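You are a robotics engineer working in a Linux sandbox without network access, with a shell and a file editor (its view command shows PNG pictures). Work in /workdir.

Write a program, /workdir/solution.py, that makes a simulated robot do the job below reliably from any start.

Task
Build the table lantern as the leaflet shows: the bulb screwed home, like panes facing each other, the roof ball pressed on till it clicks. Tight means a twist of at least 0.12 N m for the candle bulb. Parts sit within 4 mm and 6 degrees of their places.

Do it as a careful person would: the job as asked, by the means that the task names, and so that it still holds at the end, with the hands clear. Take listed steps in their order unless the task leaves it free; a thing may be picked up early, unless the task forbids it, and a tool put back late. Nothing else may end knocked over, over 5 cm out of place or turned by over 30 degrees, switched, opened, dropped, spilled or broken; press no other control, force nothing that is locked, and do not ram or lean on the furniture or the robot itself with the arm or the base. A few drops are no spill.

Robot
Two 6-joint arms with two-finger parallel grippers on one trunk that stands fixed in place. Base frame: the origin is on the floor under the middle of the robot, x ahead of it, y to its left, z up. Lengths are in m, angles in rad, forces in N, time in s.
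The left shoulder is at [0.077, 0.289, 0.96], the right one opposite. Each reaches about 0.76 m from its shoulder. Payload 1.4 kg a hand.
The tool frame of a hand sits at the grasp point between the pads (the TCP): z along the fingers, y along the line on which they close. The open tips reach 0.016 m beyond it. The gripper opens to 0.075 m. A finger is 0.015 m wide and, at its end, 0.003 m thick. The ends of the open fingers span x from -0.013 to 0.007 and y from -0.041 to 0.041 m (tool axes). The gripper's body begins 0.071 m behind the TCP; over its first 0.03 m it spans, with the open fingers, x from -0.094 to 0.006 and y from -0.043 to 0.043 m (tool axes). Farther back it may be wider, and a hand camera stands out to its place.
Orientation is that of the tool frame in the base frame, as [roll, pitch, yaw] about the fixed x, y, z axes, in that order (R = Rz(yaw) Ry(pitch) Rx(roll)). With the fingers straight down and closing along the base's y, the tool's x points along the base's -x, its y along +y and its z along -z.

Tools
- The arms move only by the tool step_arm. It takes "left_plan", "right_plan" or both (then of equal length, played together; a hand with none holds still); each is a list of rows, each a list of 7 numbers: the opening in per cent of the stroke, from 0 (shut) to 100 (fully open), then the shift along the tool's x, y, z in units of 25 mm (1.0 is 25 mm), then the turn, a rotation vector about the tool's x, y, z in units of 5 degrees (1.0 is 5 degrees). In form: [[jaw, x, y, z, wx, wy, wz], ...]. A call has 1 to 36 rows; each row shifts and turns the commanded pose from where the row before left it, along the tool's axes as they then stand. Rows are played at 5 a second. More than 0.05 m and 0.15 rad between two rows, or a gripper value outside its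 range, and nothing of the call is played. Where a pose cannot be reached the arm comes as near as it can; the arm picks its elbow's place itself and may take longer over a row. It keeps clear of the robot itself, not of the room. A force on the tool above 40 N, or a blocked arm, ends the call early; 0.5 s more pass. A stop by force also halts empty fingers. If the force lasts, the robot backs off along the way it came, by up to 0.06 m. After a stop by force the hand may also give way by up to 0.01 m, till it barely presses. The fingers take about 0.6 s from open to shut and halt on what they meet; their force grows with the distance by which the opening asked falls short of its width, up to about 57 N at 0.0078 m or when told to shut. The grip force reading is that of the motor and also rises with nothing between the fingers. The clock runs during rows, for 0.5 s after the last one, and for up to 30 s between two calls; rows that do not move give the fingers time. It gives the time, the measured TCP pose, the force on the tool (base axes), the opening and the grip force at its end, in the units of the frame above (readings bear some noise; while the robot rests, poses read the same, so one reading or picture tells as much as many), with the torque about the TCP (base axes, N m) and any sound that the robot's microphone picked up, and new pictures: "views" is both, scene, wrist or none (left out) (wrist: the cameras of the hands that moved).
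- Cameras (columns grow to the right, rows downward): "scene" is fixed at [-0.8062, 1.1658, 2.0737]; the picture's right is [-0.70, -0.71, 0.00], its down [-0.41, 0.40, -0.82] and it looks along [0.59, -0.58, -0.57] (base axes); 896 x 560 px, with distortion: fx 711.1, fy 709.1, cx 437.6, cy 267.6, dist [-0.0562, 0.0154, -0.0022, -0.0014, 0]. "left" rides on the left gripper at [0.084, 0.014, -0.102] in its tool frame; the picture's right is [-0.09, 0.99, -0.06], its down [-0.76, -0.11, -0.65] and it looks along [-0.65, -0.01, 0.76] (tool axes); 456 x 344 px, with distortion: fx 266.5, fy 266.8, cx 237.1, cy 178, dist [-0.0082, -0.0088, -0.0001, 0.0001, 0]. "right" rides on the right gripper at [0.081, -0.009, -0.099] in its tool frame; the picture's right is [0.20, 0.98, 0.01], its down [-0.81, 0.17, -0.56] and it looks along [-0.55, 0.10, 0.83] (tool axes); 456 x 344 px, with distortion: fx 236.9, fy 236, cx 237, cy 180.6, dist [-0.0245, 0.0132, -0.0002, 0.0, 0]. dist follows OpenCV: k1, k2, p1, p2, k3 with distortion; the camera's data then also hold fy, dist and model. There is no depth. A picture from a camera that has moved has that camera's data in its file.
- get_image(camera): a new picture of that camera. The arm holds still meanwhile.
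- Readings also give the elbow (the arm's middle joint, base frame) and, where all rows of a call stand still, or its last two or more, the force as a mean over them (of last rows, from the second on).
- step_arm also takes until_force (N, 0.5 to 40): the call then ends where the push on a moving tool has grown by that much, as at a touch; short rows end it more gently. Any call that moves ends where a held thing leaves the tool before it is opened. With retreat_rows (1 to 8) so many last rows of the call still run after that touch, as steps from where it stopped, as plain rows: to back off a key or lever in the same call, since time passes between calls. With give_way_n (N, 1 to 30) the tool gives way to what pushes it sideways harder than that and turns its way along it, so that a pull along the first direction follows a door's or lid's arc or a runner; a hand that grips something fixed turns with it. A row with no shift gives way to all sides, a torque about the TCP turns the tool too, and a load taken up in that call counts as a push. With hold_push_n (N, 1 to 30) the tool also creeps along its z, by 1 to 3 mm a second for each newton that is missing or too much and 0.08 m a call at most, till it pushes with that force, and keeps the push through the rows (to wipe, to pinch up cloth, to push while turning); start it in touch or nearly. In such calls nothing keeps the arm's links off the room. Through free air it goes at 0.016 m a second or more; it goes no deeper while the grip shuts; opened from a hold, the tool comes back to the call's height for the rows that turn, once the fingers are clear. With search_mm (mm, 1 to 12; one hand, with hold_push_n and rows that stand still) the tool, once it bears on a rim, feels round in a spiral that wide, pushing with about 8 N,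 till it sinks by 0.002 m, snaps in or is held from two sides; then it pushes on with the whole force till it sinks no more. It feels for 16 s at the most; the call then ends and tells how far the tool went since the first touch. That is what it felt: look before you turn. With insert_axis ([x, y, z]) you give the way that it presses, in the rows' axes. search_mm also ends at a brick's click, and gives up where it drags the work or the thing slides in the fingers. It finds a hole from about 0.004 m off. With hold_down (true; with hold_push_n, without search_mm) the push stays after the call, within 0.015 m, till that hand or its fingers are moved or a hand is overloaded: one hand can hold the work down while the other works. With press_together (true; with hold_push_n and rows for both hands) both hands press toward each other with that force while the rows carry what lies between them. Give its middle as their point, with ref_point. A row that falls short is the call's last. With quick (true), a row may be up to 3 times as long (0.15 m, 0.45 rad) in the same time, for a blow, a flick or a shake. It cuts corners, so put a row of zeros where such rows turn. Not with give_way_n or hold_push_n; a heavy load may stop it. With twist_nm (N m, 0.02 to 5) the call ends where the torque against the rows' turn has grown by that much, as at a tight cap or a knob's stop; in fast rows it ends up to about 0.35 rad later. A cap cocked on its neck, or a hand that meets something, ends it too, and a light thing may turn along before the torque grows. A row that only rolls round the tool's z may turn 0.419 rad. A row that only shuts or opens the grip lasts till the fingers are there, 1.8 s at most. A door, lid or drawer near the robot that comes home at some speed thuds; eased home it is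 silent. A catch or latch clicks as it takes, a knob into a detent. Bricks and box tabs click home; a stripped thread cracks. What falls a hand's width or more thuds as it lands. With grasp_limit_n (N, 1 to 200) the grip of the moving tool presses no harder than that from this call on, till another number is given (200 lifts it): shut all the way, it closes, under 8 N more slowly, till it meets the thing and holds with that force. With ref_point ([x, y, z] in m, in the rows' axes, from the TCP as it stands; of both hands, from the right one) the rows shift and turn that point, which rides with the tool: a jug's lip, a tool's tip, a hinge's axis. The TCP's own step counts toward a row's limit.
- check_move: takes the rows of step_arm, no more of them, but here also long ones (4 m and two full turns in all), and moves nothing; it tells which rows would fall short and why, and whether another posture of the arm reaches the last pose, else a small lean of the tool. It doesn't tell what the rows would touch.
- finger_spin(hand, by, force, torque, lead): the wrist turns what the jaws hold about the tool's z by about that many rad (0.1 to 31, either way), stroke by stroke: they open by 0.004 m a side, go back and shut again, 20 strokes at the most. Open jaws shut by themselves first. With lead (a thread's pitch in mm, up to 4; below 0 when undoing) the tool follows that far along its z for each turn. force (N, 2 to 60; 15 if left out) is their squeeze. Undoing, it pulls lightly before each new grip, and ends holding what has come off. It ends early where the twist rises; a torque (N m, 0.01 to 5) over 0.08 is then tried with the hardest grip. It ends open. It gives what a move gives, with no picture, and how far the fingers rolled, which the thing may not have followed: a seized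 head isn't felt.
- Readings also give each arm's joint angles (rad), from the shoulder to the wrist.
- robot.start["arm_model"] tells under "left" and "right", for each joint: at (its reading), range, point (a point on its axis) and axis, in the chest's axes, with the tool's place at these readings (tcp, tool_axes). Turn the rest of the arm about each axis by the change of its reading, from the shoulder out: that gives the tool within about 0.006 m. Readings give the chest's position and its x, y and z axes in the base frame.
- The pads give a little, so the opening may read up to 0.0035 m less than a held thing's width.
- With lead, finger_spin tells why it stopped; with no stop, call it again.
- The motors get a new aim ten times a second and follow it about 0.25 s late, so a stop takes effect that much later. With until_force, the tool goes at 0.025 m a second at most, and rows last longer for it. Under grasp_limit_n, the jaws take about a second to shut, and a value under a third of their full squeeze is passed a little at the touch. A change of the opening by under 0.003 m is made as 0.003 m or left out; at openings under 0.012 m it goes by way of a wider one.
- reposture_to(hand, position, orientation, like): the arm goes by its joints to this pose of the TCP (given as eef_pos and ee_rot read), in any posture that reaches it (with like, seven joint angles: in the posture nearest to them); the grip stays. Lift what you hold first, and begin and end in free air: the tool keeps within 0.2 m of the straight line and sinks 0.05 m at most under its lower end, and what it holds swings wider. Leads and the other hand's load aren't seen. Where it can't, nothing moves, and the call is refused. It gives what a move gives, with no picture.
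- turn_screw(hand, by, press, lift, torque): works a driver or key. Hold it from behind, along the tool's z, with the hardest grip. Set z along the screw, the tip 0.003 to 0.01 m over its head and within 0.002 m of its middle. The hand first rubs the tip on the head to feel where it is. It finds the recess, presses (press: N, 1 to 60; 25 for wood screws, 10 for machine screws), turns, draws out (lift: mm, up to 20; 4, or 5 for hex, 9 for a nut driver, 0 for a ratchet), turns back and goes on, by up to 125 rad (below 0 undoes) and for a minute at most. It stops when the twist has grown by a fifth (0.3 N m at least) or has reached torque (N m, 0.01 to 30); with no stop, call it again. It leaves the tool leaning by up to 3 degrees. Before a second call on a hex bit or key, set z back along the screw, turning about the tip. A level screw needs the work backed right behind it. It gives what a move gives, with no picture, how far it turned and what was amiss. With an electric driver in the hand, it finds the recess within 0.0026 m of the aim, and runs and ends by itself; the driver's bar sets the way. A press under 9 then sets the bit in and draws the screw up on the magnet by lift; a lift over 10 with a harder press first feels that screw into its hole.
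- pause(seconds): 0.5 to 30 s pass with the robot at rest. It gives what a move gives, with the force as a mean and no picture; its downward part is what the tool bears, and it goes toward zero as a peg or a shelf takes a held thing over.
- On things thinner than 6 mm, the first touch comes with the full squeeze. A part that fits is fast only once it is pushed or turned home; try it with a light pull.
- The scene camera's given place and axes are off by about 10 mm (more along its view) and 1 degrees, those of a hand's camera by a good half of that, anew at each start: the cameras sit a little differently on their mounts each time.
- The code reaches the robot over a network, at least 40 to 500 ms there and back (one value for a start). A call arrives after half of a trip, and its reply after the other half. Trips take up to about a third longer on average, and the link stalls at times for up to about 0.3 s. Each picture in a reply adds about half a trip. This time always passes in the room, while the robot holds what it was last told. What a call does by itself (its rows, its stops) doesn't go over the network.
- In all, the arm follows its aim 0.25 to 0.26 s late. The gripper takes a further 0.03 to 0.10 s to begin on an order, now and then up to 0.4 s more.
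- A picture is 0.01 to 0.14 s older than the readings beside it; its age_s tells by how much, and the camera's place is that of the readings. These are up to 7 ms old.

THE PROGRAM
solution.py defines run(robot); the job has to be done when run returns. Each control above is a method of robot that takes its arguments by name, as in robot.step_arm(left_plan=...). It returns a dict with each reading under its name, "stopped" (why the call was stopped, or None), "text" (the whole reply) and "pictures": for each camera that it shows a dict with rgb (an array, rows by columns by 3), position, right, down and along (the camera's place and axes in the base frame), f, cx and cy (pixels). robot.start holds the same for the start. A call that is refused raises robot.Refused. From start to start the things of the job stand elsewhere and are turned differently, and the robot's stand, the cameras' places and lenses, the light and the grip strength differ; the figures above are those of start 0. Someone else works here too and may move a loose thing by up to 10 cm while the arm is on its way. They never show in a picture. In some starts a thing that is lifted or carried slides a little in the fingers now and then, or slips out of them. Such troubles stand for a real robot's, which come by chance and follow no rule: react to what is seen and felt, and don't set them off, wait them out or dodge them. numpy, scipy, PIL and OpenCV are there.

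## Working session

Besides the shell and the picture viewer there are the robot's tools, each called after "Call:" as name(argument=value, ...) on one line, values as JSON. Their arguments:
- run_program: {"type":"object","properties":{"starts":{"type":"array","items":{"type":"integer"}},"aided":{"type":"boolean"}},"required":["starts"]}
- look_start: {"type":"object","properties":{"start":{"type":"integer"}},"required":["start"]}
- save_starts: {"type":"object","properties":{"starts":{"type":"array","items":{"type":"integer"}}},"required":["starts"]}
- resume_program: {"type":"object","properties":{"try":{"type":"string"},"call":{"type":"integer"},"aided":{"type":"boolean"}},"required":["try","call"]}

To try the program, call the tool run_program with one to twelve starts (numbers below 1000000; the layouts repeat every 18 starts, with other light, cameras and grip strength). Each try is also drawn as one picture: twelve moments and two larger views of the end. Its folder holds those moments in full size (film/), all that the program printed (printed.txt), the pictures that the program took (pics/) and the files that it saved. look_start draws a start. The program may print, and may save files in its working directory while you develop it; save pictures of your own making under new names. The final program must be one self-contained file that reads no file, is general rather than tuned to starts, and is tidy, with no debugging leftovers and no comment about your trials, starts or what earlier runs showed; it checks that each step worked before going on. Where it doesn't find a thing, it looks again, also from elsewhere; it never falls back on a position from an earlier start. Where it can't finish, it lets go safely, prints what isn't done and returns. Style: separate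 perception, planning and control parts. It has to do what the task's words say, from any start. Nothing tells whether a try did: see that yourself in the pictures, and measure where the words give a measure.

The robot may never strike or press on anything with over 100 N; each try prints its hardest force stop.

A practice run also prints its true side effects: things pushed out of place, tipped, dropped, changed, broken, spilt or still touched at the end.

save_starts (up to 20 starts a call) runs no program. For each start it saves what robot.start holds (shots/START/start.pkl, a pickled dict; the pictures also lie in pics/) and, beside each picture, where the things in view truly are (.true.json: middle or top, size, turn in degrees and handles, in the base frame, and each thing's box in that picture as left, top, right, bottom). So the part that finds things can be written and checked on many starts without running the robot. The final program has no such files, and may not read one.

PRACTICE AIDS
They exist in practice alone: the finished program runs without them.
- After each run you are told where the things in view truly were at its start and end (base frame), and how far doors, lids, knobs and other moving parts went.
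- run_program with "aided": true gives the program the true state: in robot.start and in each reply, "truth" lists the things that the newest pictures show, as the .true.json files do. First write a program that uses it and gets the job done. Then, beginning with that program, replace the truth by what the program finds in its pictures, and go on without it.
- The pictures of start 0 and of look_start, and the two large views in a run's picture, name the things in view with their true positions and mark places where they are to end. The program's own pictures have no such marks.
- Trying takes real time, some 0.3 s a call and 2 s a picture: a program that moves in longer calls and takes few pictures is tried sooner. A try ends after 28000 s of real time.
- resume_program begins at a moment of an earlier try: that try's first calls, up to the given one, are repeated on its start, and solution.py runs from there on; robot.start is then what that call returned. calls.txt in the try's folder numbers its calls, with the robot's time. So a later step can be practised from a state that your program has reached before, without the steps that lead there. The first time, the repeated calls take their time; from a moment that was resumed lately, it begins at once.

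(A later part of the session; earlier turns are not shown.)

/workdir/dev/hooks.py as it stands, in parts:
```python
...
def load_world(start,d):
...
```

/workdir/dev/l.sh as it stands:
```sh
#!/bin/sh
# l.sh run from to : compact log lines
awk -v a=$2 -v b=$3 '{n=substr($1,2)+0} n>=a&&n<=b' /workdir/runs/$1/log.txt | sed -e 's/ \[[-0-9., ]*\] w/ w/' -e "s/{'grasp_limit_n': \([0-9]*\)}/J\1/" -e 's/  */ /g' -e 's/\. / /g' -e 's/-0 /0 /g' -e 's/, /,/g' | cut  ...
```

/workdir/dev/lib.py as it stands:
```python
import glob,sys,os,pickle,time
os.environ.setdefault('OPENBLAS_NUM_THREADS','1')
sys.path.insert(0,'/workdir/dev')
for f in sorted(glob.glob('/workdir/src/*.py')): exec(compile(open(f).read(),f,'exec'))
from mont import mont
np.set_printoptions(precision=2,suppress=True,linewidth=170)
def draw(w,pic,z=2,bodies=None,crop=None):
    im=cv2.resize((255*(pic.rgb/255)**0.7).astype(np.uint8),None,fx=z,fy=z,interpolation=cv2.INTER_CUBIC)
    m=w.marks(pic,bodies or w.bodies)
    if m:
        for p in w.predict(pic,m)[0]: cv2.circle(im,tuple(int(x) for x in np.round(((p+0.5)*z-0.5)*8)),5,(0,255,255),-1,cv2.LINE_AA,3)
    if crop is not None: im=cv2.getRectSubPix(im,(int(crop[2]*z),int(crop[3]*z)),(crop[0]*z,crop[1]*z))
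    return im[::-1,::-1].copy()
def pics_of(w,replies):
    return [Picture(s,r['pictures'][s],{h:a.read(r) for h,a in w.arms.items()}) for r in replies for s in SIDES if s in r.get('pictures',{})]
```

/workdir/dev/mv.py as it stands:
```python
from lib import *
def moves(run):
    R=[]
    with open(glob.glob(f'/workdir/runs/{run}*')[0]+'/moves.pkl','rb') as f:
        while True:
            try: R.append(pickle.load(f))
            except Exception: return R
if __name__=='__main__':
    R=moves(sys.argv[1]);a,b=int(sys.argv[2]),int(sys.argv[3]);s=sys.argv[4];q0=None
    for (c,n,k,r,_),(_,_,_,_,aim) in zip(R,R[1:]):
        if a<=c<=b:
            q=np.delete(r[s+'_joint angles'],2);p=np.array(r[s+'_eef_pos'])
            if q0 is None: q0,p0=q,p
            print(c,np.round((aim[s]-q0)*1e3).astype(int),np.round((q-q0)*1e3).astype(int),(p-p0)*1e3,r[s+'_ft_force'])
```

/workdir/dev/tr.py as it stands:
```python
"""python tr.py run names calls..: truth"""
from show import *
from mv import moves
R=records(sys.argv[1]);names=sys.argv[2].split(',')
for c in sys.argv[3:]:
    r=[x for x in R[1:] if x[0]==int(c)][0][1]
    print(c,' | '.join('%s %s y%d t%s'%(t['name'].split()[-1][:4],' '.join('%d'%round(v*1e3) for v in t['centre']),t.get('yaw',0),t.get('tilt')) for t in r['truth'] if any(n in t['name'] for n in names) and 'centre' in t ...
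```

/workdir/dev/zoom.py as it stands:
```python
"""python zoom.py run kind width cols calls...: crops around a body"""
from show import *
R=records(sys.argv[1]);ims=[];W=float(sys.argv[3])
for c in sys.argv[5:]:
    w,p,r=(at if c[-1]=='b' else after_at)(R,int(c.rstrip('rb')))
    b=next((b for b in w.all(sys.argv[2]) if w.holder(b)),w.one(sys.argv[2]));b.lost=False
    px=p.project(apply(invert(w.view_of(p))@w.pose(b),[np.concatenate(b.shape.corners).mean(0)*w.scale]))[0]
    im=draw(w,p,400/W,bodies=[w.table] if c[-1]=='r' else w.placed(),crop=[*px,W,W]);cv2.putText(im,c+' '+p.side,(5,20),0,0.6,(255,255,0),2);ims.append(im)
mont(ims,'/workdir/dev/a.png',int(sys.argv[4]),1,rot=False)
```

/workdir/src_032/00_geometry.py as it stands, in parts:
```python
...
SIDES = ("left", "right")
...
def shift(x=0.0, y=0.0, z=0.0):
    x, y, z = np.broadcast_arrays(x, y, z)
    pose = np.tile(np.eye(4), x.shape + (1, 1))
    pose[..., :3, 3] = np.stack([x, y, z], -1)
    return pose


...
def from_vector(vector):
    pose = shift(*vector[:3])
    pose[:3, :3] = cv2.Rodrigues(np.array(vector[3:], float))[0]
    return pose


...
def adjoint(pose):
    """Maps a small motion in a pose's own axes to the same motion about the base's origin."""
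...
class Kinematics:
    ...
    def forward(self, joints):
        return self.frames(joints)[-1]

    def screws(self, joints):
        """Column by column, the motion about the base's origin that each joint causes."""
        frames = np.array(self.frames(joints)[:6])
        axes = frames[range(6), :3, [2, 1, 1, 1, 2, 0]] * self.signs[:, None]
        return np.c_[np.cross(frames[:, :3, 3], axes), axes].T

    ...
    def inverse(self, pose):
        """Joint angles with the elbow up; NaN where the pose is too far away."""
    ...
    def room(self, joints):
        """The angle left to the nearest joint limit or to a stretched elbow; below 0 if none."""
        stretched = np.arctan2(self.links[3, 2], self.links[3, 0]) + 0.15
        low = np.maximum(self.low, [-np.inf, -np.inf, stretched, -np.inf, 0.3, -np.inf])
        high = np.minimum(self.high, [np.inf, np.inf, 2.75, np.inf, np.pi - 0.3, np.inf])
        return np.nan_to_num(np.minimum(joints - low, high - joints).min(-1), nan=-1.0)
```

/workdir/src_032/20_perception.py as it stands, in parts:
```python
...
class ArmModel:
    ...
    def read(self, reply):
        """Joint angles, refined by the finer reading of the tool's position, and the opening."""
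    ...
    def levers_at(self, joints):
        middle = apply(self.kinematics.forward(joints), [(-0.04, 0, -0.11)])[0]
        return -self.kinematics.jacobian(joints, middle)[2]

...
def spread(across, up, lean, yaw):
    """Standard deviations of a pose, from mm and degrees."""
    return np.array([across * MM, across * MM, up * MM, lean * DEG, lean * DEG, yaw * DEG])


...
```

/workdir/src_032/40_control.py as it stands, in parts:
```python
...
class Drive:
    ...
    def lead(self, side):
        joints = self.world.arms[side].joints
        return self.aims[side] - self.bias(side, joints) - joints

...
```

View /workdir/dev/a.png

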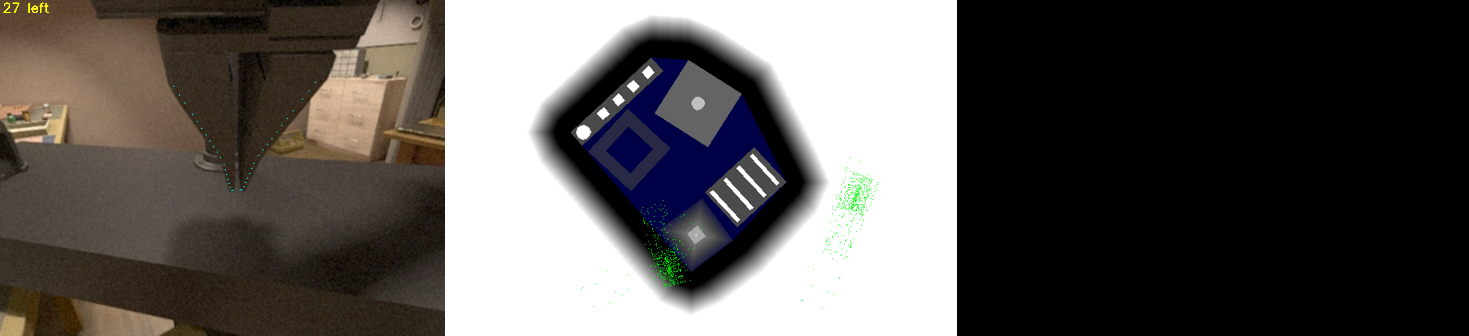

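```bash
cd /workdir && W=150 dev/l.sh 032_start64 452 478 | cut -c1-150 ; cd dev; python show.py 032_start64 4 0.8 457 459 460 466 470 471 2>&1 | tail -2
```

```text
[452] look r scen 0.79/654 pane 0.95/62 d[-0.2 -0.6 0.3 -0.3 0.2 0.3]
[452] in hand [-1.4 -0.1 -0.5 0 0.1 -0.4]
[452] PLACE pane on plinth [439.7 73.1 763.3 0.4 0.4 97.2]
[453]  r 33 t1160 [ 433.3 -88.5 1064.3] [-6.0,-2.2,-4.0] w1.9 50.0
[454]  r 33 t1168 [ 449.7 93.2 1005.7] [-5.6,-4.1,-3.2] w1.9 49.8
[455] look r scen 0.96/144 pane 0.97/62 d[-0.1 0.1 0.1 0.1 0.1 0 ]
[455] in hand [-1.4 -0.1 -0.5 0 0.2 -0.4]
[456]  l 28 t1176 [342.7 212.4 971.7] [5.7,-2.7,3.1] w18.2 50.0
[457]  l 28 t1182 [322.3 45.5 978.5] [-1.4,2.4,-1.6] w18.2 49.8
[458] look l scen 0.70/395 pane 0.91/55 d[ 0.2 0 0 0 0 0 ]
[459]  r 12 t1185 [452.2 95.8 989.9] [5.4,3.9,1.9] w1.9 49.8
[460] look r scen 0.42/194 pane 0.95/61 d[ 0 0 0 0 0 -0.] LOST:plinth
[461] look l scen 0.81/183 pane 0.92/62 d[ 0 0 0 0 0 -0.] LOST:plinth
[461] POKE
[462]  r 15 t1189 [453.8 93.2 977.5] [7.2,2.9,1.1] w1.9 50.4
[462] threaded [-0.6 -0.8 -6.9 -0.7 0.7 -0.6] 
[463]  r 5 t1191 [454.1 93.5 958.3] [5.0,3.0,1.3] w1.9 49.7
[464]  r 19 t1195 [454.6 95.2 962.7] [-5.8,-3.1,-2.4] w1.9 49.8
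[465]  r 12 t1198 [455.3 94 889.1] [-6.9,-3.6,0.5] w1.9 49.9
[466]  r 7 t1200 [455.4 93.9 871.2] [0.0,0.2,1.0] w1.9 49.9
[467] look r scen 0.98/87 pane 1.00/61 d[-0.1 0.1 0 0.1 0.1 0 ] LOST:plinth
[467] lowered [ 1 -1.4 0.8 0 0.2 0 ]
[468]  r 5 t1202 [454 95.6 871.4] [-4.3,-3.7,-1.9] w1.9 50.0
[469]  r 3 J200 t1203 [454.9 95.8 871.9] [-4.4,-3.1,-0.8] w14.1 0.0
[470]  r 6 t1205 [457.2 65.4 892.9] [1.5,0.3,-1.4] w14.1 0.1
[471] look r scen 1.00/89 pane 0.95/70 d[-0.5 -1.1 0.1 -0.2 -0.1 0.1] LOST:plinth
[472] look l scen 0.67/185 pane 0.55/51 d[-1.9 0.1 -0.9 0 -0.3 0.1] LOST:plinth
[472] SITS pane True [ 0.1 -1.1 0.2 0 -0.1 0.3] TRUTH [0.457,0.072,0.817] est-true [-16 2 3.] yaw 97.0 tilt 0
[472] STEP 9 green pane 1 cpu 76
[473]  r 26 t1211 [ 495.6 -95.9 1104.7] [5.5,1.9,3.0] w4.2 0.1
[474]  r 25 t1217 [ 357.5 -407.8 1034.3] [0.3,0.4,0.0] w4.2 0.0
[475]  l 32 t1222 [270.5 36.9 923 ] [-0.9,0.0,-0.4] w4.9 0.1 !!stopped in row 21 (left hand): the held thing left the tool; the commanded pose is now 
[475] SETBACK the left arm was stopped on its way: stopped in row 21 (left hand): the held thing left the tool; the commanded pose is now the measured
[476]  l 10 t1225 [305.6 36.5 867 ] [1.0,-1.0,1.2] w4.9 0.1
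[477] look l scen 0.75/348 LOST:plinth
[478]  l 22 t1231 [346.5 70 942.6] [-5.2,2.4,-3.1] w4.9 0.0
    i=[r[0] for r in R].index(call,1);w=load_world(R[0][1],R[i][2]);s=[s for s in SIDES if s in R[i][1]['pictures']][0]
ValueError: 457 is not in list
```

```bash
cd /workdir && W=150 dev/l.sh 032_start64 380 405 | cut -c1-150 ; cd dev; python show.py 032_start64 3 0.8 $(grep -E "^\[(39[0-9]|40[0-1])\] look" ../runs/032_start64/log.txt | sed 's/\[\([0-9]*\)\].*/\1/' | tail -3) 2>&1 | tail -2
```

```text
[380] look r scen 0.86/803 post 0.96/41 d[ 0.1 -0.1 -0.1 -0.2 0 -0.3]
[380] SITS post True [-0.2 -0.3 0.3 0.1 0.1 -0.8] TRUTH [0.462,0.021,0.814] est-true [-17 3 3.] yaw -84.0 tilt 0
[380] REACH post left cost 0.6 [ 0 0 104.7 -123.4 123.4 8.1] tilt 7 w 19.4
[381]  r 20 t989 [ 470.4 -262.4 941 ] [6.4,-0.4,0.2] w4.2 0.1
[382]  r 20 t994 [ 355 -407.6 1034 ] [1.3,1.1,0.0] w4.2 0.1
[383]  l 19 t999 [400.2 -0.6 929 ] [0.4,-2.2,0.8] w30.8 0.1
[384]  l 19 t1003 [449 10.8 904.3] [-3.7,2.3,0.6] w37.6 0.0
[385] look l scen 0.86/570 post 0.97/105 d[ 0.1 0.1 0 0 0.1 -0.2]
[386]  l 5 t1005 [455.5 13 908 ] [-5.1,3.4,-1.6] w37.6 0.1
[387]  l 5 t1007 [455.8 10.9 908.2] [1.8,-2.4,1.3] w37.6 0.0
[388]  l 5 t1008 [454.7 11.7 905.8] [1.7,-0.7,0.9] w37.6 0.0
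[389]  l 5 t1010 [454.2 10.9 906.3] [3.8,-3.0,0.4] w37.6 0.0
[390]  l 7 t1012 [460.1 14 842 ] [-5.1,3.4,0.6] w37.6 0.0
[391] look l scen 0.90/439 post 0.92/154 d[ 0 -0.1 0.1 0 -0.1 -0.2]
[392]  l 5 t1014 [456.6 13.5 838.8] [1.7,-0.7,-0.3] w37.6 0.0
[393]  l 6 t1016 [456.7 13.9 841 ] [-1.8,0.0,-0.9] w37.6 0.1
[394]  l 5 t1017 [460.3 11.5 848.5] [-0.1,1.2,-1.4] w37.6 0.0
[395]  l 5 t1019 [460.3 11.1 850.7] [10.5,-7.2,0.3] w37.6 0.1
[395] grasp err [-0.4 -0.4 1.5 0 0.1 0.1] TRUTH [0.462,0.021,0.814] est-true [-16 2 3.] yaw -84.0 tilt 0
[396]  l 3 J200 t1020 [459 10.9 851.8] [-2.7,1.7,0.4] w18.6 49.7
[397]  l 20 t1025 [455.9 14.1 835.1] [-1.6,-0.4,27.3] w18.6 50.0
[398]  l 16 t1028 [460.1 12.1 849.4] [-1.3,1.6,1.3] w18.6 50.3
[399]  l 3 J200 t1030 [459.2 12.3 848.1] [-5.5,3.1,0.1] w31.5 0.1
[400]  l 8 t1032 [450.6 15.2 890.8] [1.0,-0.5,-1.5] w31.5 0.1
[401] look l scen 0.86/570 post 0.86/100 d[-0.1 -0.4 0.4 0.2 -0.5 -0.1]
[401] STEP 7 amber pane 1 cpu 69
[401] REACH pane right cost 1.0 [ 0 0 99.3 0 150 0 ] tilt 30 w 2.9
[402]  l 26 t1039 [ 468.9 193.8 1017.2] [10.6,-3.2,4.5] w18.2 50.6
[403]  l 26 t1045 [ 351.7 399.8 1030.8] [2.8,0.3,3.4] w18.2 50.0
[404]  r 19 t1050 [ 393.5 -252.4 949.3] [3.1,-0.2,0.9] w20.9 0.0
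[405]  r 18 t1054 [ 359.6 -149.2 875.3] [0.4,0.8,1.6] w20.9 0.1
```

View /workdir/dev/a.png

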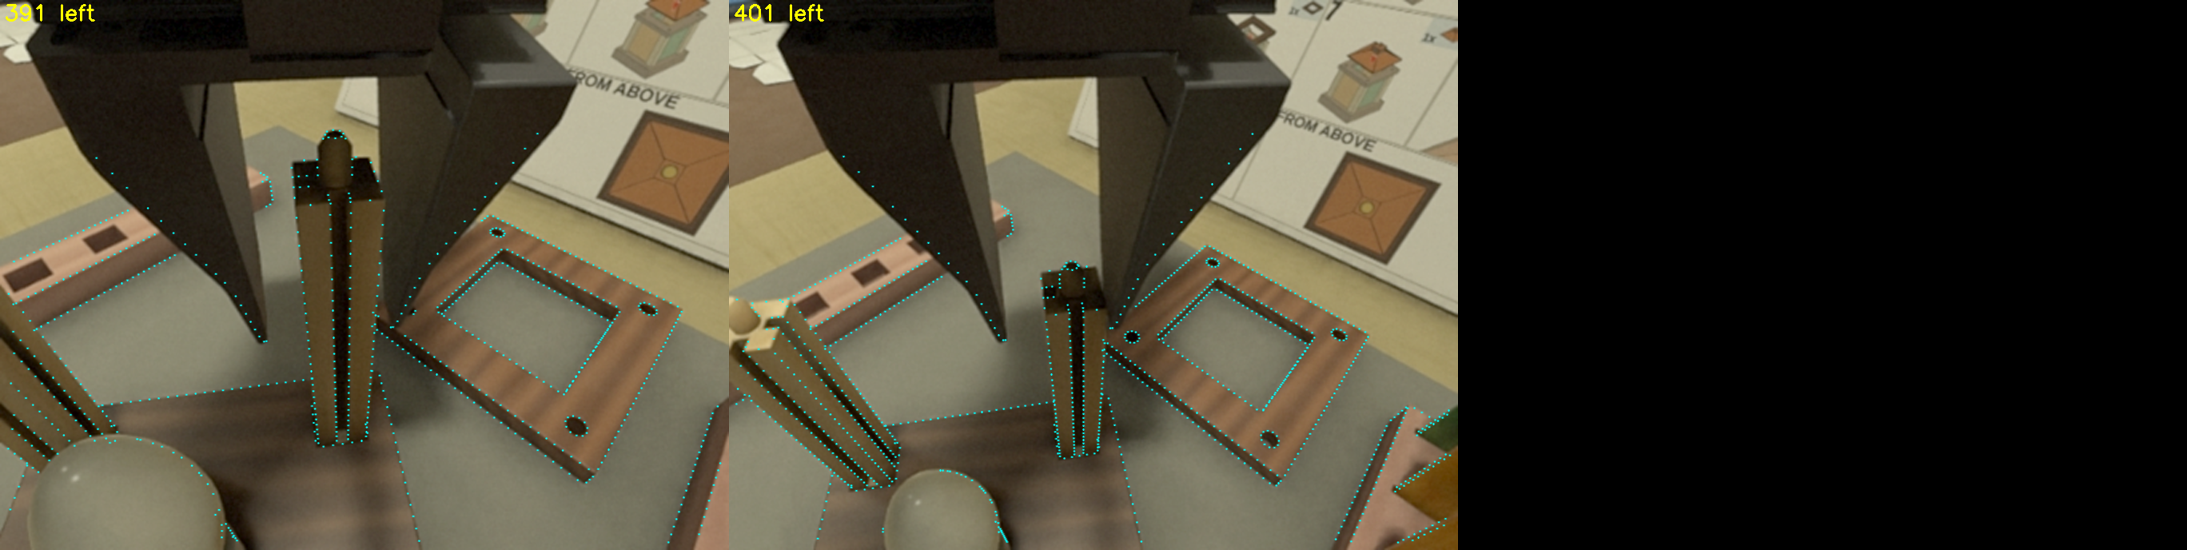

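```bash
cd /workdir/dev && cat > lead.py <<'EOF'
"""python lead.py run from to : aim minus reading, mrad"""
from show import *
def moves(run):
    with open('/workdir/runs/%s/moves.pkl'%run,'rb') as f:
        while True:
            try: yield pickle.load(f)
            except Exception: return
def first_world(run):
    r=pickle.load(open('/workdir/runs/%s/rec.pkl'%run,'rb'));return load_world(r[1],r[2])
if __name__=='__main__':
    w=first_world(sys.argv[1])
    for c,name,k,r,aims in moves(sys.argv[1]):
        if int(sys.argv[2])<=c<=int(sys.argv[3]):
            s='left' if 'left_plan' in k else 'right';a=w.arms[s];T=a.kinematics.forward(aims[s])
            for row in k[s+'_plan']: T=T@from_vector(np.array(row[1:])*spread(25,25,5,5))
            j=a.read(r)[0];A=a.kinematics.inverse(T);print(c,s[0],np.round(j,2),np.round((A-j)*1e3),'aim',np.round(T[:3,3]*1e3),np.round((T[:3,3]-r[s+'_eef_pos'])*1e3),'room %.3f'%a.kinematics.room(A))
EOF
python lead.py 032_start64 383 403; python - <<'EOF'
import sys;sys.path.insert(0,'/workdir/dev')
from lead import *
k=first_world('032_start64').arms['left'].kinematics;print(k.low,k.high)
EOF
```

```text
383 l [0.71 0.63 1.19 1.1  1.72 0.86] [ -7.  -1.   1.  -0.  -7. -14.] aim [401.   1. 929.] [1. 2. 0.] room 0.435
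384 l [0.6  0.92 0.79 1.29 1.63 0.76] [-6.  8.  2. -5. -2. -6.] aim [451.  13. 900.] [ 2.  2. -4.] room 0.249
386 l [0.59 0.93 0.75 1.31 1.64 0.76] [ -4.  -8.  15. -12.  -4. -14.] aim [456.  15. 908.] [1. 2. 0.] room 0.242
387 l [0.59 0.93 0.75 1.3  1.64 0.75] [ -1. -16.  25. -11.  -8. -10.] aim [454.  12. 909.] [-2.  1.  1.] room 0.248
388 l [0.59 0.93 0.76 1.3  1.64 0.76] [ -1. -23.  21. -11.  -6.  -6.] aim [454.  12. 911.] [-1.  0.  6.] room 0.250
389 l [0.59 0.92 0.77 1.29 1.63 0.75] [ -1. -24.  10.  -4.  -6.  -9.] aim [454.  11. 915.] [-0. -0.  9.] room 0.252
390 l [0.58 0.96 0.96 1.07 1.63 0.75] [ -8.   8.   2.  -3.  -4. -15.] aim [461.  18. 838.] [ 1.  4. -4.] room 0.466
392 l [0.58 0.96 0.97 1.07 1.63 0.74] [  0. -18.   9.  -3.  -7. -11.] aim [456.  13. 845.] [-0. -1.  7.] room 0.471
393 l [0.58 0.95 0.97 1.07 1.63 0.74] [  2. -29.   4.  -4.   0.  -6.] aim [459.  12. 854.] [ 2. -2. 13.] room 0.465
394 l [0.59 0.95 0.95 1.08 1.63 0.74] [  0. -32.  17. -12.  -5. -10.] aim [461.  10. 859.] [ 1. -1. 11.] room 0.471
395 l [0.59 0.94 0.96 1.07 1.63 0.74] [ -0. -32.  22. -10. -10.  -2.] aim [459.  10. 860.] [-1. -1.  9.] room 0.474
396 l [0.59 0.93 0.97 1.07 1.63 0.74] [ -1. -24.  13.  -8.  -7.  -4.] aim [459.  10. 860.] [ 0. -1.  8.] room 0.474
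397 l [0.58 0.96 0.98 1.06 1.63 0.74] [ -2. 162.  98.  28.  52. -18.] aim [408.  59. 744.] [-48.  44. -91.] room 0.446
398 l [0.58 0.94 0.97 1.07 1.62 0.74] [-0.  8. 13. -2. -6. -8.] aim [457.  14. 842.] [-4.  2. -7.] room 0.470
399 l [0.58 0.94 0.97 1.07 1.63 0.74] [-1.  6. 12. -4. -6. -8.] aim [457.  14. 842.] [-3.  2. -6.] room 0.470
400 l [0.59 0.94 0.8  1.28 1.63 0.75] [  4. -16. -13.   9.  -4.  -1.] aim [450.  12. 902.] [-0. -3. 11.] room 0.252
402 l [0.22 0.51 1.02 1.32 1.6  0.48] [-11. -20.  10. -10. -15. -21.] aim [ 469.  197. 1023.] [-0.  3.  6.] room 0.221
403 l [-0.35  0.    1.62  1.18  1.55  0.05] [-14.   4.  -4.  -8. -13. -22.] aim [ 353.  404. 1031.] [2. 4. 0.] room 0.369
[-2.58 -1.54  0.03 -1.54  0.03 -2.06] [3.02 2.06 3.05 1.54 3.11 2.06]
```

```bash
cd /workdir/dev && cat > lag.py <<'EOF'
from lead import *
def data(run):
    w=first_world(run);D={s:[] for s in SIDES};last={}
    for c,name,k,r,aims in moves(run):
        s='left' if 'left_plan' in k else 'right';a=w.arms[s];T=a.kinematics.forward(aims[s]);Ts=[T]
        for row in k[s+'_plan']: T=T@from_vector(np.array(row[1:])*spread(25,25,5,5));Ts.append(T)
        j=a.read(r)[0];A=a.kinematics.inverse(np.array(Ts));prev=last.get(s,j);last[s]=j
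        if r['stopped'] or r[s+'_grip_force']>3 or len(A)<7: continue
        d=A[-1]-A[-6];sg=np.sign(d)*(abs(d)>0.012)*(np.sign(j-prev)==np.sign(d))*(abs(j-prev)>0.02)
        D[s].append((c,A[-1]-j,sg,a.levers_at(j),j))
    return D
if __name__=='__main__':
  ALL={}
  for d in sorted(glob.glob('/workdir/runs/032_*')):
    n=os.path.basename(d);D=ALL[n]=data(n)
    for s in SIDES:
        c,e,sg,lv,j=map(np.array,zip(*D[s]));o=[]
        for i in range(6):
            m=sg[:,i]!=0;X=np.c_[sg[m,i],np.ones(m.sum()),(lv[m,i]-lv[:,i].mean())*(i in(1,2))];p=np.linalg.lstsq(X,e[m,i]*1e3,rcond=None)[0]
            o.append('%2.0f %+3.0f%s ~%.0f'%(p[0],p[1],' %+4.0f'%p[2]*(i in(1,2)),(X@p-e[m,i]*1e3).std()))
        print(n[9:],s[0],' | '.join(o))
  pickle.dump(ALL,open('lag.pkl','wb'))
EOF
python lag.py
```

```text
54 l  3  -0 ~5 | 10  +6   +6 ~8 | 11 -11  -35 ~9 |  6  +4 ~8 |  4  -1 ~6 |  7  -1 ~5
54 r  3  -1 ~3 | 10  -4  +22 ~6 |  8  +4  +49 ~7 |  6  -5 ~6 |  7  +8 ~4 |  6  +5 ~4
56 l  4  +3 ~3 |  9  -2  -16 ~5 |  7  -5  -20 ~7 |  7  +5 ~5 |  6  +6 ~4 |  6  -1 ~3
56 r  3  -0 ~3 | 12  -2   -1 ~4 |  9  +2  +16 ~7 |  6  -1 ~6 |  9  -0 ~4 |  6  +2 ~4
58 l  2  -0 ~3 | 10  +5   +5 ~8 |  8  -4  +52 ~8 |  6  -6 ~8 |  6  +1 ~3 |  7  -0 ~4
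58 r  3  -1 ~5 |  8  -9  -42 ~9 |  6  +0 -102 ~14 |  7  +4 ~9 |  6  +9 ~6 |  6  +2 ~5
60 l  4  +1 ~5 | 12  -2  +17 ~7 |  7  -2  +31 ~10 |  5  -1 ~7 |  5  +3 ~6 |  6  -1 ~5
60 r  4  -2 ~4 |  9  -3  +13 ~8 |  6  +7  -94 ~14 |  6  -6 ~9 |  6  +7 ~6 |  5  +5 ~5
62 l  2  -0 ~2 | 13  -1  -62 ~3 |  8  +0  +75 ~3 |  5  -3 ~3 |  5  -2 ~2 |  7  +1 ~3
62 r  3  -2 ~2 | 12  -2  -14 ~3 |  6  +8 +149 ~2 |  4  -6 ~5 |  8  +0 ~3 |  5  -2 ~3
63 l  3  +2 ~2 |  6  -3  +53 ~2 |  8  +1  +20 ~2 |  3  -0 ~1 |  5  +1 ~2 |  7  -0 ~2
63 r  4  -2 ~2 |  9  -1   +0 ~1 |  4  +4 +182 ~1 |  1  -2 ~1 |  7  +4 ~0 |  6  -3 ~2
64 l  5  -2 ~3 |  8  -2  +54 ~7 |  6  -1 -167 ~10 |  4  +0 ~7 |  6  -2 ~5 |  7  -2 ~5
64 r  4  -1 ~5 | 10  -4  +35 ~10 |  4  -4 -161 ~10 |  4  +7 ~8 |  8  +8 ~6 |  5  +5 ~5
66 l  3 -10 ~5 |  9  +1  +42 ~5 | 11 -15  -27 ~13 |  4  +4 ~9 |  5  +3 ~5 |  5  -5 ~5
66 r  3  +2 ~3 | 12  +5   -2 ~8 |  9  -3  +33 ~8 |  7  -5 ~9 |  7  +2 ~4 |  6  +4 ~6
67 l  6  +5 ~6 |  9 -13   -6 ~8 |  7  +8  +58 ~11 |  5  -2 ~7 |  5  +2 ~6 |  3  +1 ~5
67 r  2  +0 ~5 |  9  -1  +17 ~7 |  9  -7  -73 ~10 |  7  +3 ~8 |  6  +1 ~4 |  6  +1 ~5
68 l  4  +0 ~5 | 10  +4   +8 ~7 |  9 -14 -115 ~7 |  7 +10 ~7 |  4  +3 ~5 |  3  +4 ~6
68 r  3  -5 ~4 | 10  +3  +13 ~6 |  9 -14  +51 ~10 |  4  +7 ~8 |  5  +7 ~5 |  5  -1 ~5
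70 l  2  -0 ~5 |  7  +5  +24 ~7 |  7  -9  +60 ~6 |  8  -3 ~7 |  6 +10 ~6 |  6  +5 ~7
70 r  4  +2 ~3 | 10  -4  -15 ~7 |  7  -2 -114 ~13 |  7  +7 ~9 |  6  +1 ~2 |  7  +2 ~4
71 l  2  -0 ~3 | 10  +2  +28 ~5 |  8  -5  -52 ~8 |  6  +3 ~6 |  6  +3 ~3 |  7  +2 ~5
71 r  3  -2 ~3 | 10  +1   -3 ~7 |  7  -8  -33 ~8 |  6  +4 ~5 |  6  -4 ~4 |  4  +0 ~2
```

```bash
cd /workdir/dev && cat > lag2.py <<'EOF'
from lead import *
ALL=pickle.load(open('lag.pkl','rb'));H=np.array([3,10,7.5,6,6,6])*1e-3
for n,s in [('032_start64','left'),('032_start58','right'),('032_start66','left'),('032_start54','left')]:
    k=first_world(n).arms[s].kinematics;c,e,sg,lv,j=map(np.array,zip(*ALL[n][s]))
    S=np.array([np.linalg.inv(k.screws(q))@adjoint(shift(0.4,0,0.9)) for q in j]);print(n,s)
    for seg in np.array_split(np.arange(len(c)),len(c)//22):
        m=sg[seg]!=0;X=S[seg][m];y=(e[seg]-H*sg[seg])[m];p=np.linalg.lstsq(X,y,rcond=None)[0];r=np.where(m,S[seg]@p-(e[seg]-H*sg[seg]),np.nan)
        print('  ',c[seg[0]],c[seg[-1]],np.round(p*1e3,1),np.round(np.sqrt(np.nanmean(r**2,0))*1e3))
EOF
python lag2.py; sed -n '75,92p;136,202p' ../src/00_geometry.py
```

```text
032_start64 left
   2 199 [-0.3  0.2 -0.7  1.2 -1.2  1. ] [3. 3. 6. 6. 4. 4.]
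   201 351 [-0.5  0.9  1.1 -4.4  0.9 -8.9] [2. 5. 8. 6. 3. 3.]
   354 588 [ 2.   0.7  1.7 -0.3 -8.2  0.7] [3. 7. 8. 5. 5. 4.]
   591 819 [-0.2  0.9  1.3 -0.3 -3.1  1.8] [2. 4. 4. 4. 3. 4.]
032_start58 right
   1 230 [ 0.8 -0.7  1.3 -3.4 -4.4  0.7] [3. 5. 6. 6. 5. 4.]
   231 425 [ -0.5  -3.6  -0.2 -11.5   0.   -7.1] [ 2.  6. 11.  8.  3.  4.]
   427 642 [  1.4  -2.7   3.3 -10.2  -9.6 -10.6] [2. 4. 9. 5. 2. 3.]
032_start66 left
   2 332 [  5.8   2.5   2.6   2.3 -11.9   5.7] [5. 5. 9. 5. 6. 4.]
   366 658 [  6.9   5.6   4.1   4.9 -15.3   8.1] [3. 4. 5. 4. 3. 4.]
032_start54 left
   2 139 [ 1.5  0.1  0.8  0.8 -4.9 -0.9] [2. 3. 5. 5. 3. 3.]
   145 345 [ 2.3  0.5  1.   2.1 -2.9  1.5] [7. 4. 5. 5. 3. 4.]
   363 572 [ 2.3 -1.1  0.1  1.5  0.8 -1.4] [3. 4. 5. 5. 5. 2.]
def from_vector(vector):
    pose = shift(*vector[:3])
    pose[:3, :3] = cv2.Rodrigues(np.array(vector[3:], float))[0]
    return pose


def to_vector(pose):
    return np.r_[pose[:3, 3], Rotation.from_matrix(pose[:3, :3]).as_rotvec()]


def adjoint(pose):
    """Maps a small motion in a pose's own axes to the same motion about the base's origin."""
    rotation, (x, y, z) = pose[:3, :3], pose[:3, 3]
    matrix = np.zeros((6, 6))
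    matrix[:3, :3] = matrix[3:, 3:] = rotation
    matrix[:3, 3:] = np.array([[0, -z, y], [z, 0, -x], [-y, x, 0]]) @ rotation
    return matrix

class Kinematics:
    """One arm as its readings describe it: a yaw joint, three pitch joints, a yaw and a roll."""

    SQUARE = np.array([0, 0, QUARTER, 0, QUARTER, 0])

    def __init__(self, model, chest):
        moving = [i for i, axis in enumerate(model["axis"]) if any(axis)]
        self.low, self.high = np.array(model["range"])[moving].T
        pose, points, axes = shift(*chest), [], []
        for i, angle in zip(moving, self.SQUARE):
            point, axis = np.array(model["point"][i]), unit(np.array(model["axis"][i]))
            points.append(apply(pose, [point])[0])
            axes.append(pose[:3, :3] @ axis)
            swing = from_vector(np.r_[0, 0, 0, axis * (angle - model["at"][i])])
            pose = pose @ shift(*point) @ swing @ shift(*-point)
        wrist = np.array([points[4][0], points[0][1], points[3][2]])
        self.signs = np.round(np.sum(axes, 1))
        self.base = np.r_[points[0][:2], points[1][2]]
        self.links = np.diff([np.zeros(3), self.base, *points[1:4], wrist, wrist], axis=0)
        self.links[1:, 1] = 0
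        self.tool = shift(*(apply(pose, [model["tcp"]])[0] - wrist)) @ turn("y", QUARTER)

    def frames(self, joints):
        """The frames of the six joints and of the tool."""
        angles = (joints - self.SQUARE) * self.signs
        frames = [np.eye(4)]
        for i, axis in enumerate("zyyyzx"):
            frames.append(frames[-1] @ shift(*self.links[i]) @ turn(axis, angles[..., i]))
        return frames[1:] + [frames[-1] @ self.tool]

    def forward(self, joints):
        return self.frames(joints)[-1]

    def screws(self, joints):
        """Column by column, the motion about the base's origin that each joint causes."""
        frames = np.array(self.frames(joints)[:6])
        axes = frames[range(6), :3, [2, 1, 1, 1, 2, 0]] * self.signs[:, None]
        return np.c_[np.cross(frames[:, :3, 3], axes), axes].T

    def jacobian(self, joints, point):
        return adjoint(shift(*-point)) @ self.screws(joints)

    def inverse(self, pose):
        """Joint angles with the elbow up; NaN where the pose is too far away."""
        wrist = pose @ invert(self.tool)
        x, y, z = np.moveaxis(wrist[..., :3, 3] - self.base, -1, 0)
        yaw = np.arctan2(y, x)
        hand = turn("z", -yaw) @ wrist
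        pitch = np.arctan2(-hand[..., 2, 0], hand[..., 0, 0])
        swing = np.arcsin(np.clip(hand[..., 1, 0], -1, 1))
        roll = np.arctan2(-hand[..., 1, 2], hand[..., 1, 1])
        out = np.hypot(x, y) - self.links[1, 0] - self.links[4, 0] * np.cos(pitch)
        up = z + self.links[4, 0] * np.sin(pitch)
        upper, fore = norm(self.links[2]), norm(self.links[3])
        cosine = (out ** 2 + up ** 2 - upper ** 2 - fore ** 2) / (2 * upper * fore)
        bend = np.arccos(np.where(abs(cosine) < 1, cosine, np.nan))
        shoulder = np.arctan2(out, up) - np.arctan2(fore * np.sin(bend), upper + fore * cosine)
        elbow = bend - np.arctan2(self.links[3, 0], self.links[3, 2])
        angles = np.stack([yaw, shoulder, elbow, pitch - shoulder - elbow, swing, roll], -1)
        return angles * self.signs + self.SQUARE

    def room(self, joints):
        """The angle left to the nearest joint limit or to a stretched elbow; below 0 if none."""
        stretched = np.arctan2(self.links[3, 2], self.links[3, 0]) + 0.15
        low = np.maximum(self.low, [-np.inf, -np.inf, stretched, -np.inf, 0.3, -np.inf])
        high = np.minimum(self.high, [np.inf, np.inf, 2.75, np.inf, np.pi - 0.3, np.inf])
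        return np.nan_to_num(np.minimum(joints - low, high - joints).min(-1), nan=-1.0)
```

```bash
cd /workdir/dev && python - <<'EOF'
from show import *
for n in ('64','58','70'):
  for i in (1,2,3,5,6,7,9,12):
    try: c=pickle.load(open('/workdir/runs/032_start%s/ck%d.pkl'%(n,i),'rb'))
    except Exception: continue
    print(n,i,*[np.round(c['drive']['drift'][s]*1e3).astype(int) for s in SIDES],c['drive']['loads'].values())
EOF
W=130 ./l.sh 032_start58 541 600 | grep -v "choose\|^\[[0-9]*\] look l" | cut -c1-130
```

```text
64 1 [ 1  0  1 -1  2  2] [-3  0 -6  4 -4 -2] dict_values([0.0, 0.0])
64 2 [ 1 -4 15  1  2 -1] [-2 12 -1 32 -4 -1] dict_values([0, 0])
64 3 [0 0 0 0 0 0] [  0   9 -14  11   2   2] dict_values([0, 0])
64 5 [-2 17 -8  4 -9 -3] [ 0 -2 -8  7  7  0] dict_values([0, 0])
64 6 [ -5  15   6  -2  -8 -15] [ 0 -3 -6  7  9  8] dict_values([0, 0])
64 7 [-5 15 11 -4 -8 -8] [ 0 -3  2  9  9  8] dict_values([0, 0])
64 9 [ -6  -5  -1  -7  -6 -17] [  1   9 -17  15  13   8] dict_values([0, 0])
58 1 [ 0  0  2  0  0 -1] [-1  0 -1 -2 -4 -2] dict_values([0.0, 0.0])
58 2 [ 0  2  2 -1  2 -1] [-1 11 -1 -1  5 -1] dict_values([0, 0])
58 3 [0 0 0 0 0 0] [  0   4 -10   7   2  -1] dict_values([0, 0])
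58 5 [ 0  3  0  0  0 -7] [ -1  -3 -10   7   8  -2] dict_values([0, 0])
58 6 [ 0  5  0 -2  0 -6] [ -1  -3 -14   8   8  -3] dict_values([0, 0])
58 7 [ 0  5 -3 -2  0 -6] [-1 -3 -5  8 10  1] dict_values([0, 0])
58 9 [ -1   5   3 -18   1   5] [ 2 -3 11  1 18  9] dict_values([0, 0])
58 12 [ -4   5   2 -17  -5  -2] [ 3  6 10 22 15 14] dict_values([0, 0])
70 1 [-1  0 -1 -1 -2  0] [ 0  0  2 -1  0 -1] dict_values([0.0, 0.0])
70 2 [-1  0 -1 -1 -2  0] [ 0  0  5 -6  0  0] dict_values([0.0, 0])
70 3 [-1  0 -1 -1  0  0] [0 0 0 0 0 0] dict_values([0.0, 0])
70 5 [-6 13 -5 -1  9 -2] [ 6  0 -2  6  0  5] dict_values([0, 0])
70 6 [-6 16 -5 -1 11  0] [ 6  0 -9  6  1  5] dict_values([0, 0])
70 7 [-3  8 -5 -4 11  1] [ 6  6 -9  6  1  5] dict_values([0, 0])
70 9 [ -4   6  -5 -12  12   9] [  5   6 -11  17   1   5] dict_values([0, 0])
70 12 [-3  6 -5 -9  8 -6] [ 0  6  1 13 -1  8] dict_values([0, 0])
[541]  r 23 t1450 [ 592.1 -231.5 788.4] [-0.1,-0.1,2.1] w39.3 0.2
[542] look r scen 0.98/70 ball 0.86/33 d[ 0 0.1 0 0 0 0 ]
[543]  r 5 t1452 [ 592.8 -236.4 788.1] [0.0,0.7,2.0] w39.3 0.1
[544]  r 5 t1454 [ 602.4 -245.4 758.1] [-7.7,-1.2,1.4] w39.3 0.0
[545] look r scen 0.88/61 ball 0.92/33 d[ 0 0.1 0 0 0 0 ]
[546]  r 5 t1456 [ 603 -244.9 757.1] [-3.3,-0.1,1.0] w39.0 0.2
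[547]  r 5 t1458 [ 604.2 -244.7 757.2] [0.2,1.0,2.2] w39.3 0.0
[547] grasp err [ 1.4 0.6 1.3 0 0 -20.2] TRUTH [0.614,-0.252,0.748] est-true [-2 4 -7.] yaw -111.0 tilt 85
[548]  r 3 J200 t1460 [ 605.1 -244.8 756.9] [1.1,0.6,2.6] w17.7 51.0
[549]  r 4 t1461 [ 605 -243.8 757.4] [7.2,0.8,2.1] w17.7 50.9
[550]  r 6 t1463 [ 601.8 -244.4 761.7] [7.9,2.3,-3.0] w17.7 50.8
[551]  r 6 t1465 [ 602.1 -244.6 765 ] [1.5,0.0,-2.7] w17.7 50.8
[552]  r 5 t1467 [ 607.6 -242.9 772.9] [-2.1,-0.4,-2.0] w17.7 51.1
[553] look r scen 0.92/56 ball 0.56/13 d[ 1.6 -0.4 0.2 -0.8 -1.9 -0.4]
[553] in hand [-0.4 -0.1 -1.2 -0.8 2.1 -0.5]
[553] PLACE ball on roof [315.4 7.5 949.9 0.7 0.4 112.1]
[554]  r 31 t1475 [ 531.1 -126.3 1013.8] [5.5,0.4,1.7] w17.7 50.9
[555]  r 30 t1482 [ 317.8 -5.5 1012.2] [0.3,-0.5,0.6] w17.7 50.6
[556] look r scen 0.91/203 ball 0.50/13 d[ 0.1 -0.8 -1 -1.1 0.2 -0.9]
[556] in hand [-1.1 0 -0.5 -2.2 1.9 -1 ]
[557]  l 33 t1490 [ 384.2 57.9 1033.9] [-5.0,0.8,-1.7] w3.7 0.1
[559]  r 12 t1493 [316.9 -3.4 998.4] [-2.7,-0.6,-0.7] w17.7 50.9
[560] look r scen 0.88/229 ball 0.63/13 d[ 6.8 -7.8 0.3 -11.9 -7.8 -8.3]
[561] POKE
[561] REFUSED row 4 steps farther than a row can; nothing moved
[561] PLACE ball on roof [314.7 8 950 0.5 0.5 97 ]
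[562]  l 32 t1502 [ 339.2 400.9 1038.9] [1.3,0.5,1.1] w3.7 0.1
[563]  r 14 t1506 [ 318.1 -8 1015.1] [0.4,-0.7,1.6] w17.7 51.3
[564] look r scen 0.86/242 ball 0.63/13 d[-0.2 0.3 -0.4 0.1 0.3 0.2]
[564] in hand [ -1.9 0.3 6.2 -11.9 13.9 -2.1]
[565]  l 30 t1513 [ 325.1 95.5 1055.8] [-3.2,0.6,-1.5] w3.7 0.1
[567]  r 12 t1517 [316.1 -8.3 995.3] [3.6,0.8,0.5] w17.7 50.7
[568] look r scen 0.89/305 ball 0.71/3 d[ 0 0 0 0 0 0.1]
[569] POKE
[570]  r 15 t1521 [316.4 -6.8 987.8] [7.8,0.5,1.1] w17.7 50.9
[570] threaded [-0.2 0.8 -4.4 -0.9 0.3 -0.9] 
[571]  r 6 t1523 [318.7 -6.4 987 ] [-2.1,-1.0,2.7] w17.7 51.8
[572]  r 5 t1525 [317.3 -4 986.6] [-0.3,-1.4,5.8] w17.7 51.3
[573] look r scen 0.62/292 ball 0.71/3 d[ 0.1 0 0 0 0 0.1]
[574]  r 6 t1527 [317.7 -4.4 986.1] [-2.8,-2.9,4.5] w17.7 50.9
[575]  r 5 t1529 [317.9 -3.4 985.7] [0.0,-2.4,8.6] w17.7 50.9
[576] look r scen 0.62/289 ball 0.71/3 d[ 0.1 0 0 0 0 0.1]
[577] SETBACK the ball does not go all the way down
[578]  r 5 t1532 [318.4 -13 998.2] [-0.4,-0.2,-2.3] w17.7 50.7
[579]  r 6 t1534 [ 317.1 -8.3 1007.6] [-1.8,0.3,-1.1] w17.7 51.3
[579] PLACE ball on table [462.1 61 741.9 44.2 77.6 -48.4]
[580]  l 30 t1541 [ 339.4 398.8 1038.6] [3.2,-0.5,2.5] w3.7 0.0
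[581]  r 27 t1547 [ 333 -1.2 1047.2] [-4.6,-0.9,-2.3] w17.7 51.0
[582]  r 27 t1553 [ 454 21.1 1032.7] [-11.3,-4.6,-5.5] w17.7 51.1
[583]  r 27 t1559 [481.7 39.9 792.5] [-3.5,-1.7,1.3] w17.7 51.1
[584] look r scen 0.81/210 ball 0.28/3 d[0 0 0 0 0 -0.]
[584] in hand [ 1.9 0.2 3 -10.3 22.9 -0.2]
[585]  r 6 t1562 [478.1 36.5 782.5] [-3.9,-0.7,1.5] w17.7 51.1
[586]  r 7 t1564 [477 35.3 759 ] [1.1,0.8,1.7] w17.7 50.7
[587] look r scen 0.65/124 ball 0.28/3 d[0 0 0 0 0 -0.]
[587] lowered [ 4.3 -1.1 -0.9 0.1 0.2 -0.5]
[588]  r 5 t1566 [474 33.9 754.5] [-3.0,-1.7,2.5] w17.7 50.5
[589]  r 3 J200 t1568 [477.2 35.8 755.4] [-1.2,-0.2,3.2] w29.5 0.1
[590]  r 5 t1569 [473 7.6 757.9] [6.4,2.6,-2.6] w29.7 0.0
[591] look r scen 0.61/150 ball 0.42/13 d[0 0 0 0 0 0.]
[591] SITS ball False [-0.1 -4.7 -0.8 0 0 0 ] TRUTH [0.464,0.057,0.748] est-true [ 1 -10 -5.] yaw 161.0 tilt 86
[591] SETBACK the ball does not sit where it should
[592]  r 25 t1576 [ 476.6 -209.7 902.4] [7.0,-0.1,-0.2] w3.5 0.0
[593]  r 25 t1582 [ 330.6 -404.9 1020.8] [2.6,-0.5,2.2] w3.5 0.1
[594]  l 36 t1590 [425.4 67.2 878.8] [-3.5,2.2,0.4] w3.7 0.1
[596]  l 35 t1599 [472 81.2 879.7] [2.0,-0.8,1.7] w3.7 0.0
[598]  l 16 t1604 [441.4 49.4 910.5] [-3.7,4.9,-1.5] w3.7 0.0
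[600]  l 28 t1613 [452.4 49.1 796.4] [-2.1,1.8,1.5] w3.7 0.2
```

```bash
cd /workdir/dev && grep -E "^\[(558|561|566|569|577)\] look" ../runs/032_start58/log.txt | cut -c1-120; python zoom.py 032_start58 ball 70 6 553 556 558 560 561 564 566 569 573 577 584 587; python tr.py 032_start58 "roof ball,copper roof" 556 558 560 561 564 569 573 577 2>&1 | cut -c1-200
```

```text
[558] look l scen 0.89/85 ball 0.50/26 d[ 3.5  3.  -0.9  5.6 -4.8  1. ]
[561] look l scen 0.92/85 ball 0.43/26 d[-0.  0. -0.  0.  0. -0.]
[566] look l scen 0.89/113 ball 0.67/24 d[ 4.3  0.6  6.9  3.1 -8.8 -0.8]
[569] look l scen 0.88/114 ball 0.29/25 d[-0. -0.  0.  0.  0. -0.]
[577] look l scen 0.67/106 ball 0.38/26 d[ 0.  0.  0.  0. -0.  0.]
556 roof 315 6 930 y-83 t0 | ball 310 0 997 y-94 t25
558 roof 315 6 930 y-83 t0 | ball 310 0 997 y-94 t25
560 roof 315 6 930 y-83 t0 | ball 309 3 982 y-95 t22
561 roof 315 6 930 y-83 t0 | ball 309 3 982 y-95 t22
564 roof 315 6 930 y-83 t0 | ball 310 -4 1000 y-99 t35
569 roof 315 6 930 y-83 t0 | ball 310 -7 978 y-101 t38
573 roof 315 8 930 y-83 t0 | ball 311 -2 971 y-101 t35
577 roof 315 9 930 y-83 t0 | ball 311 -1 971 y-101 t35
```

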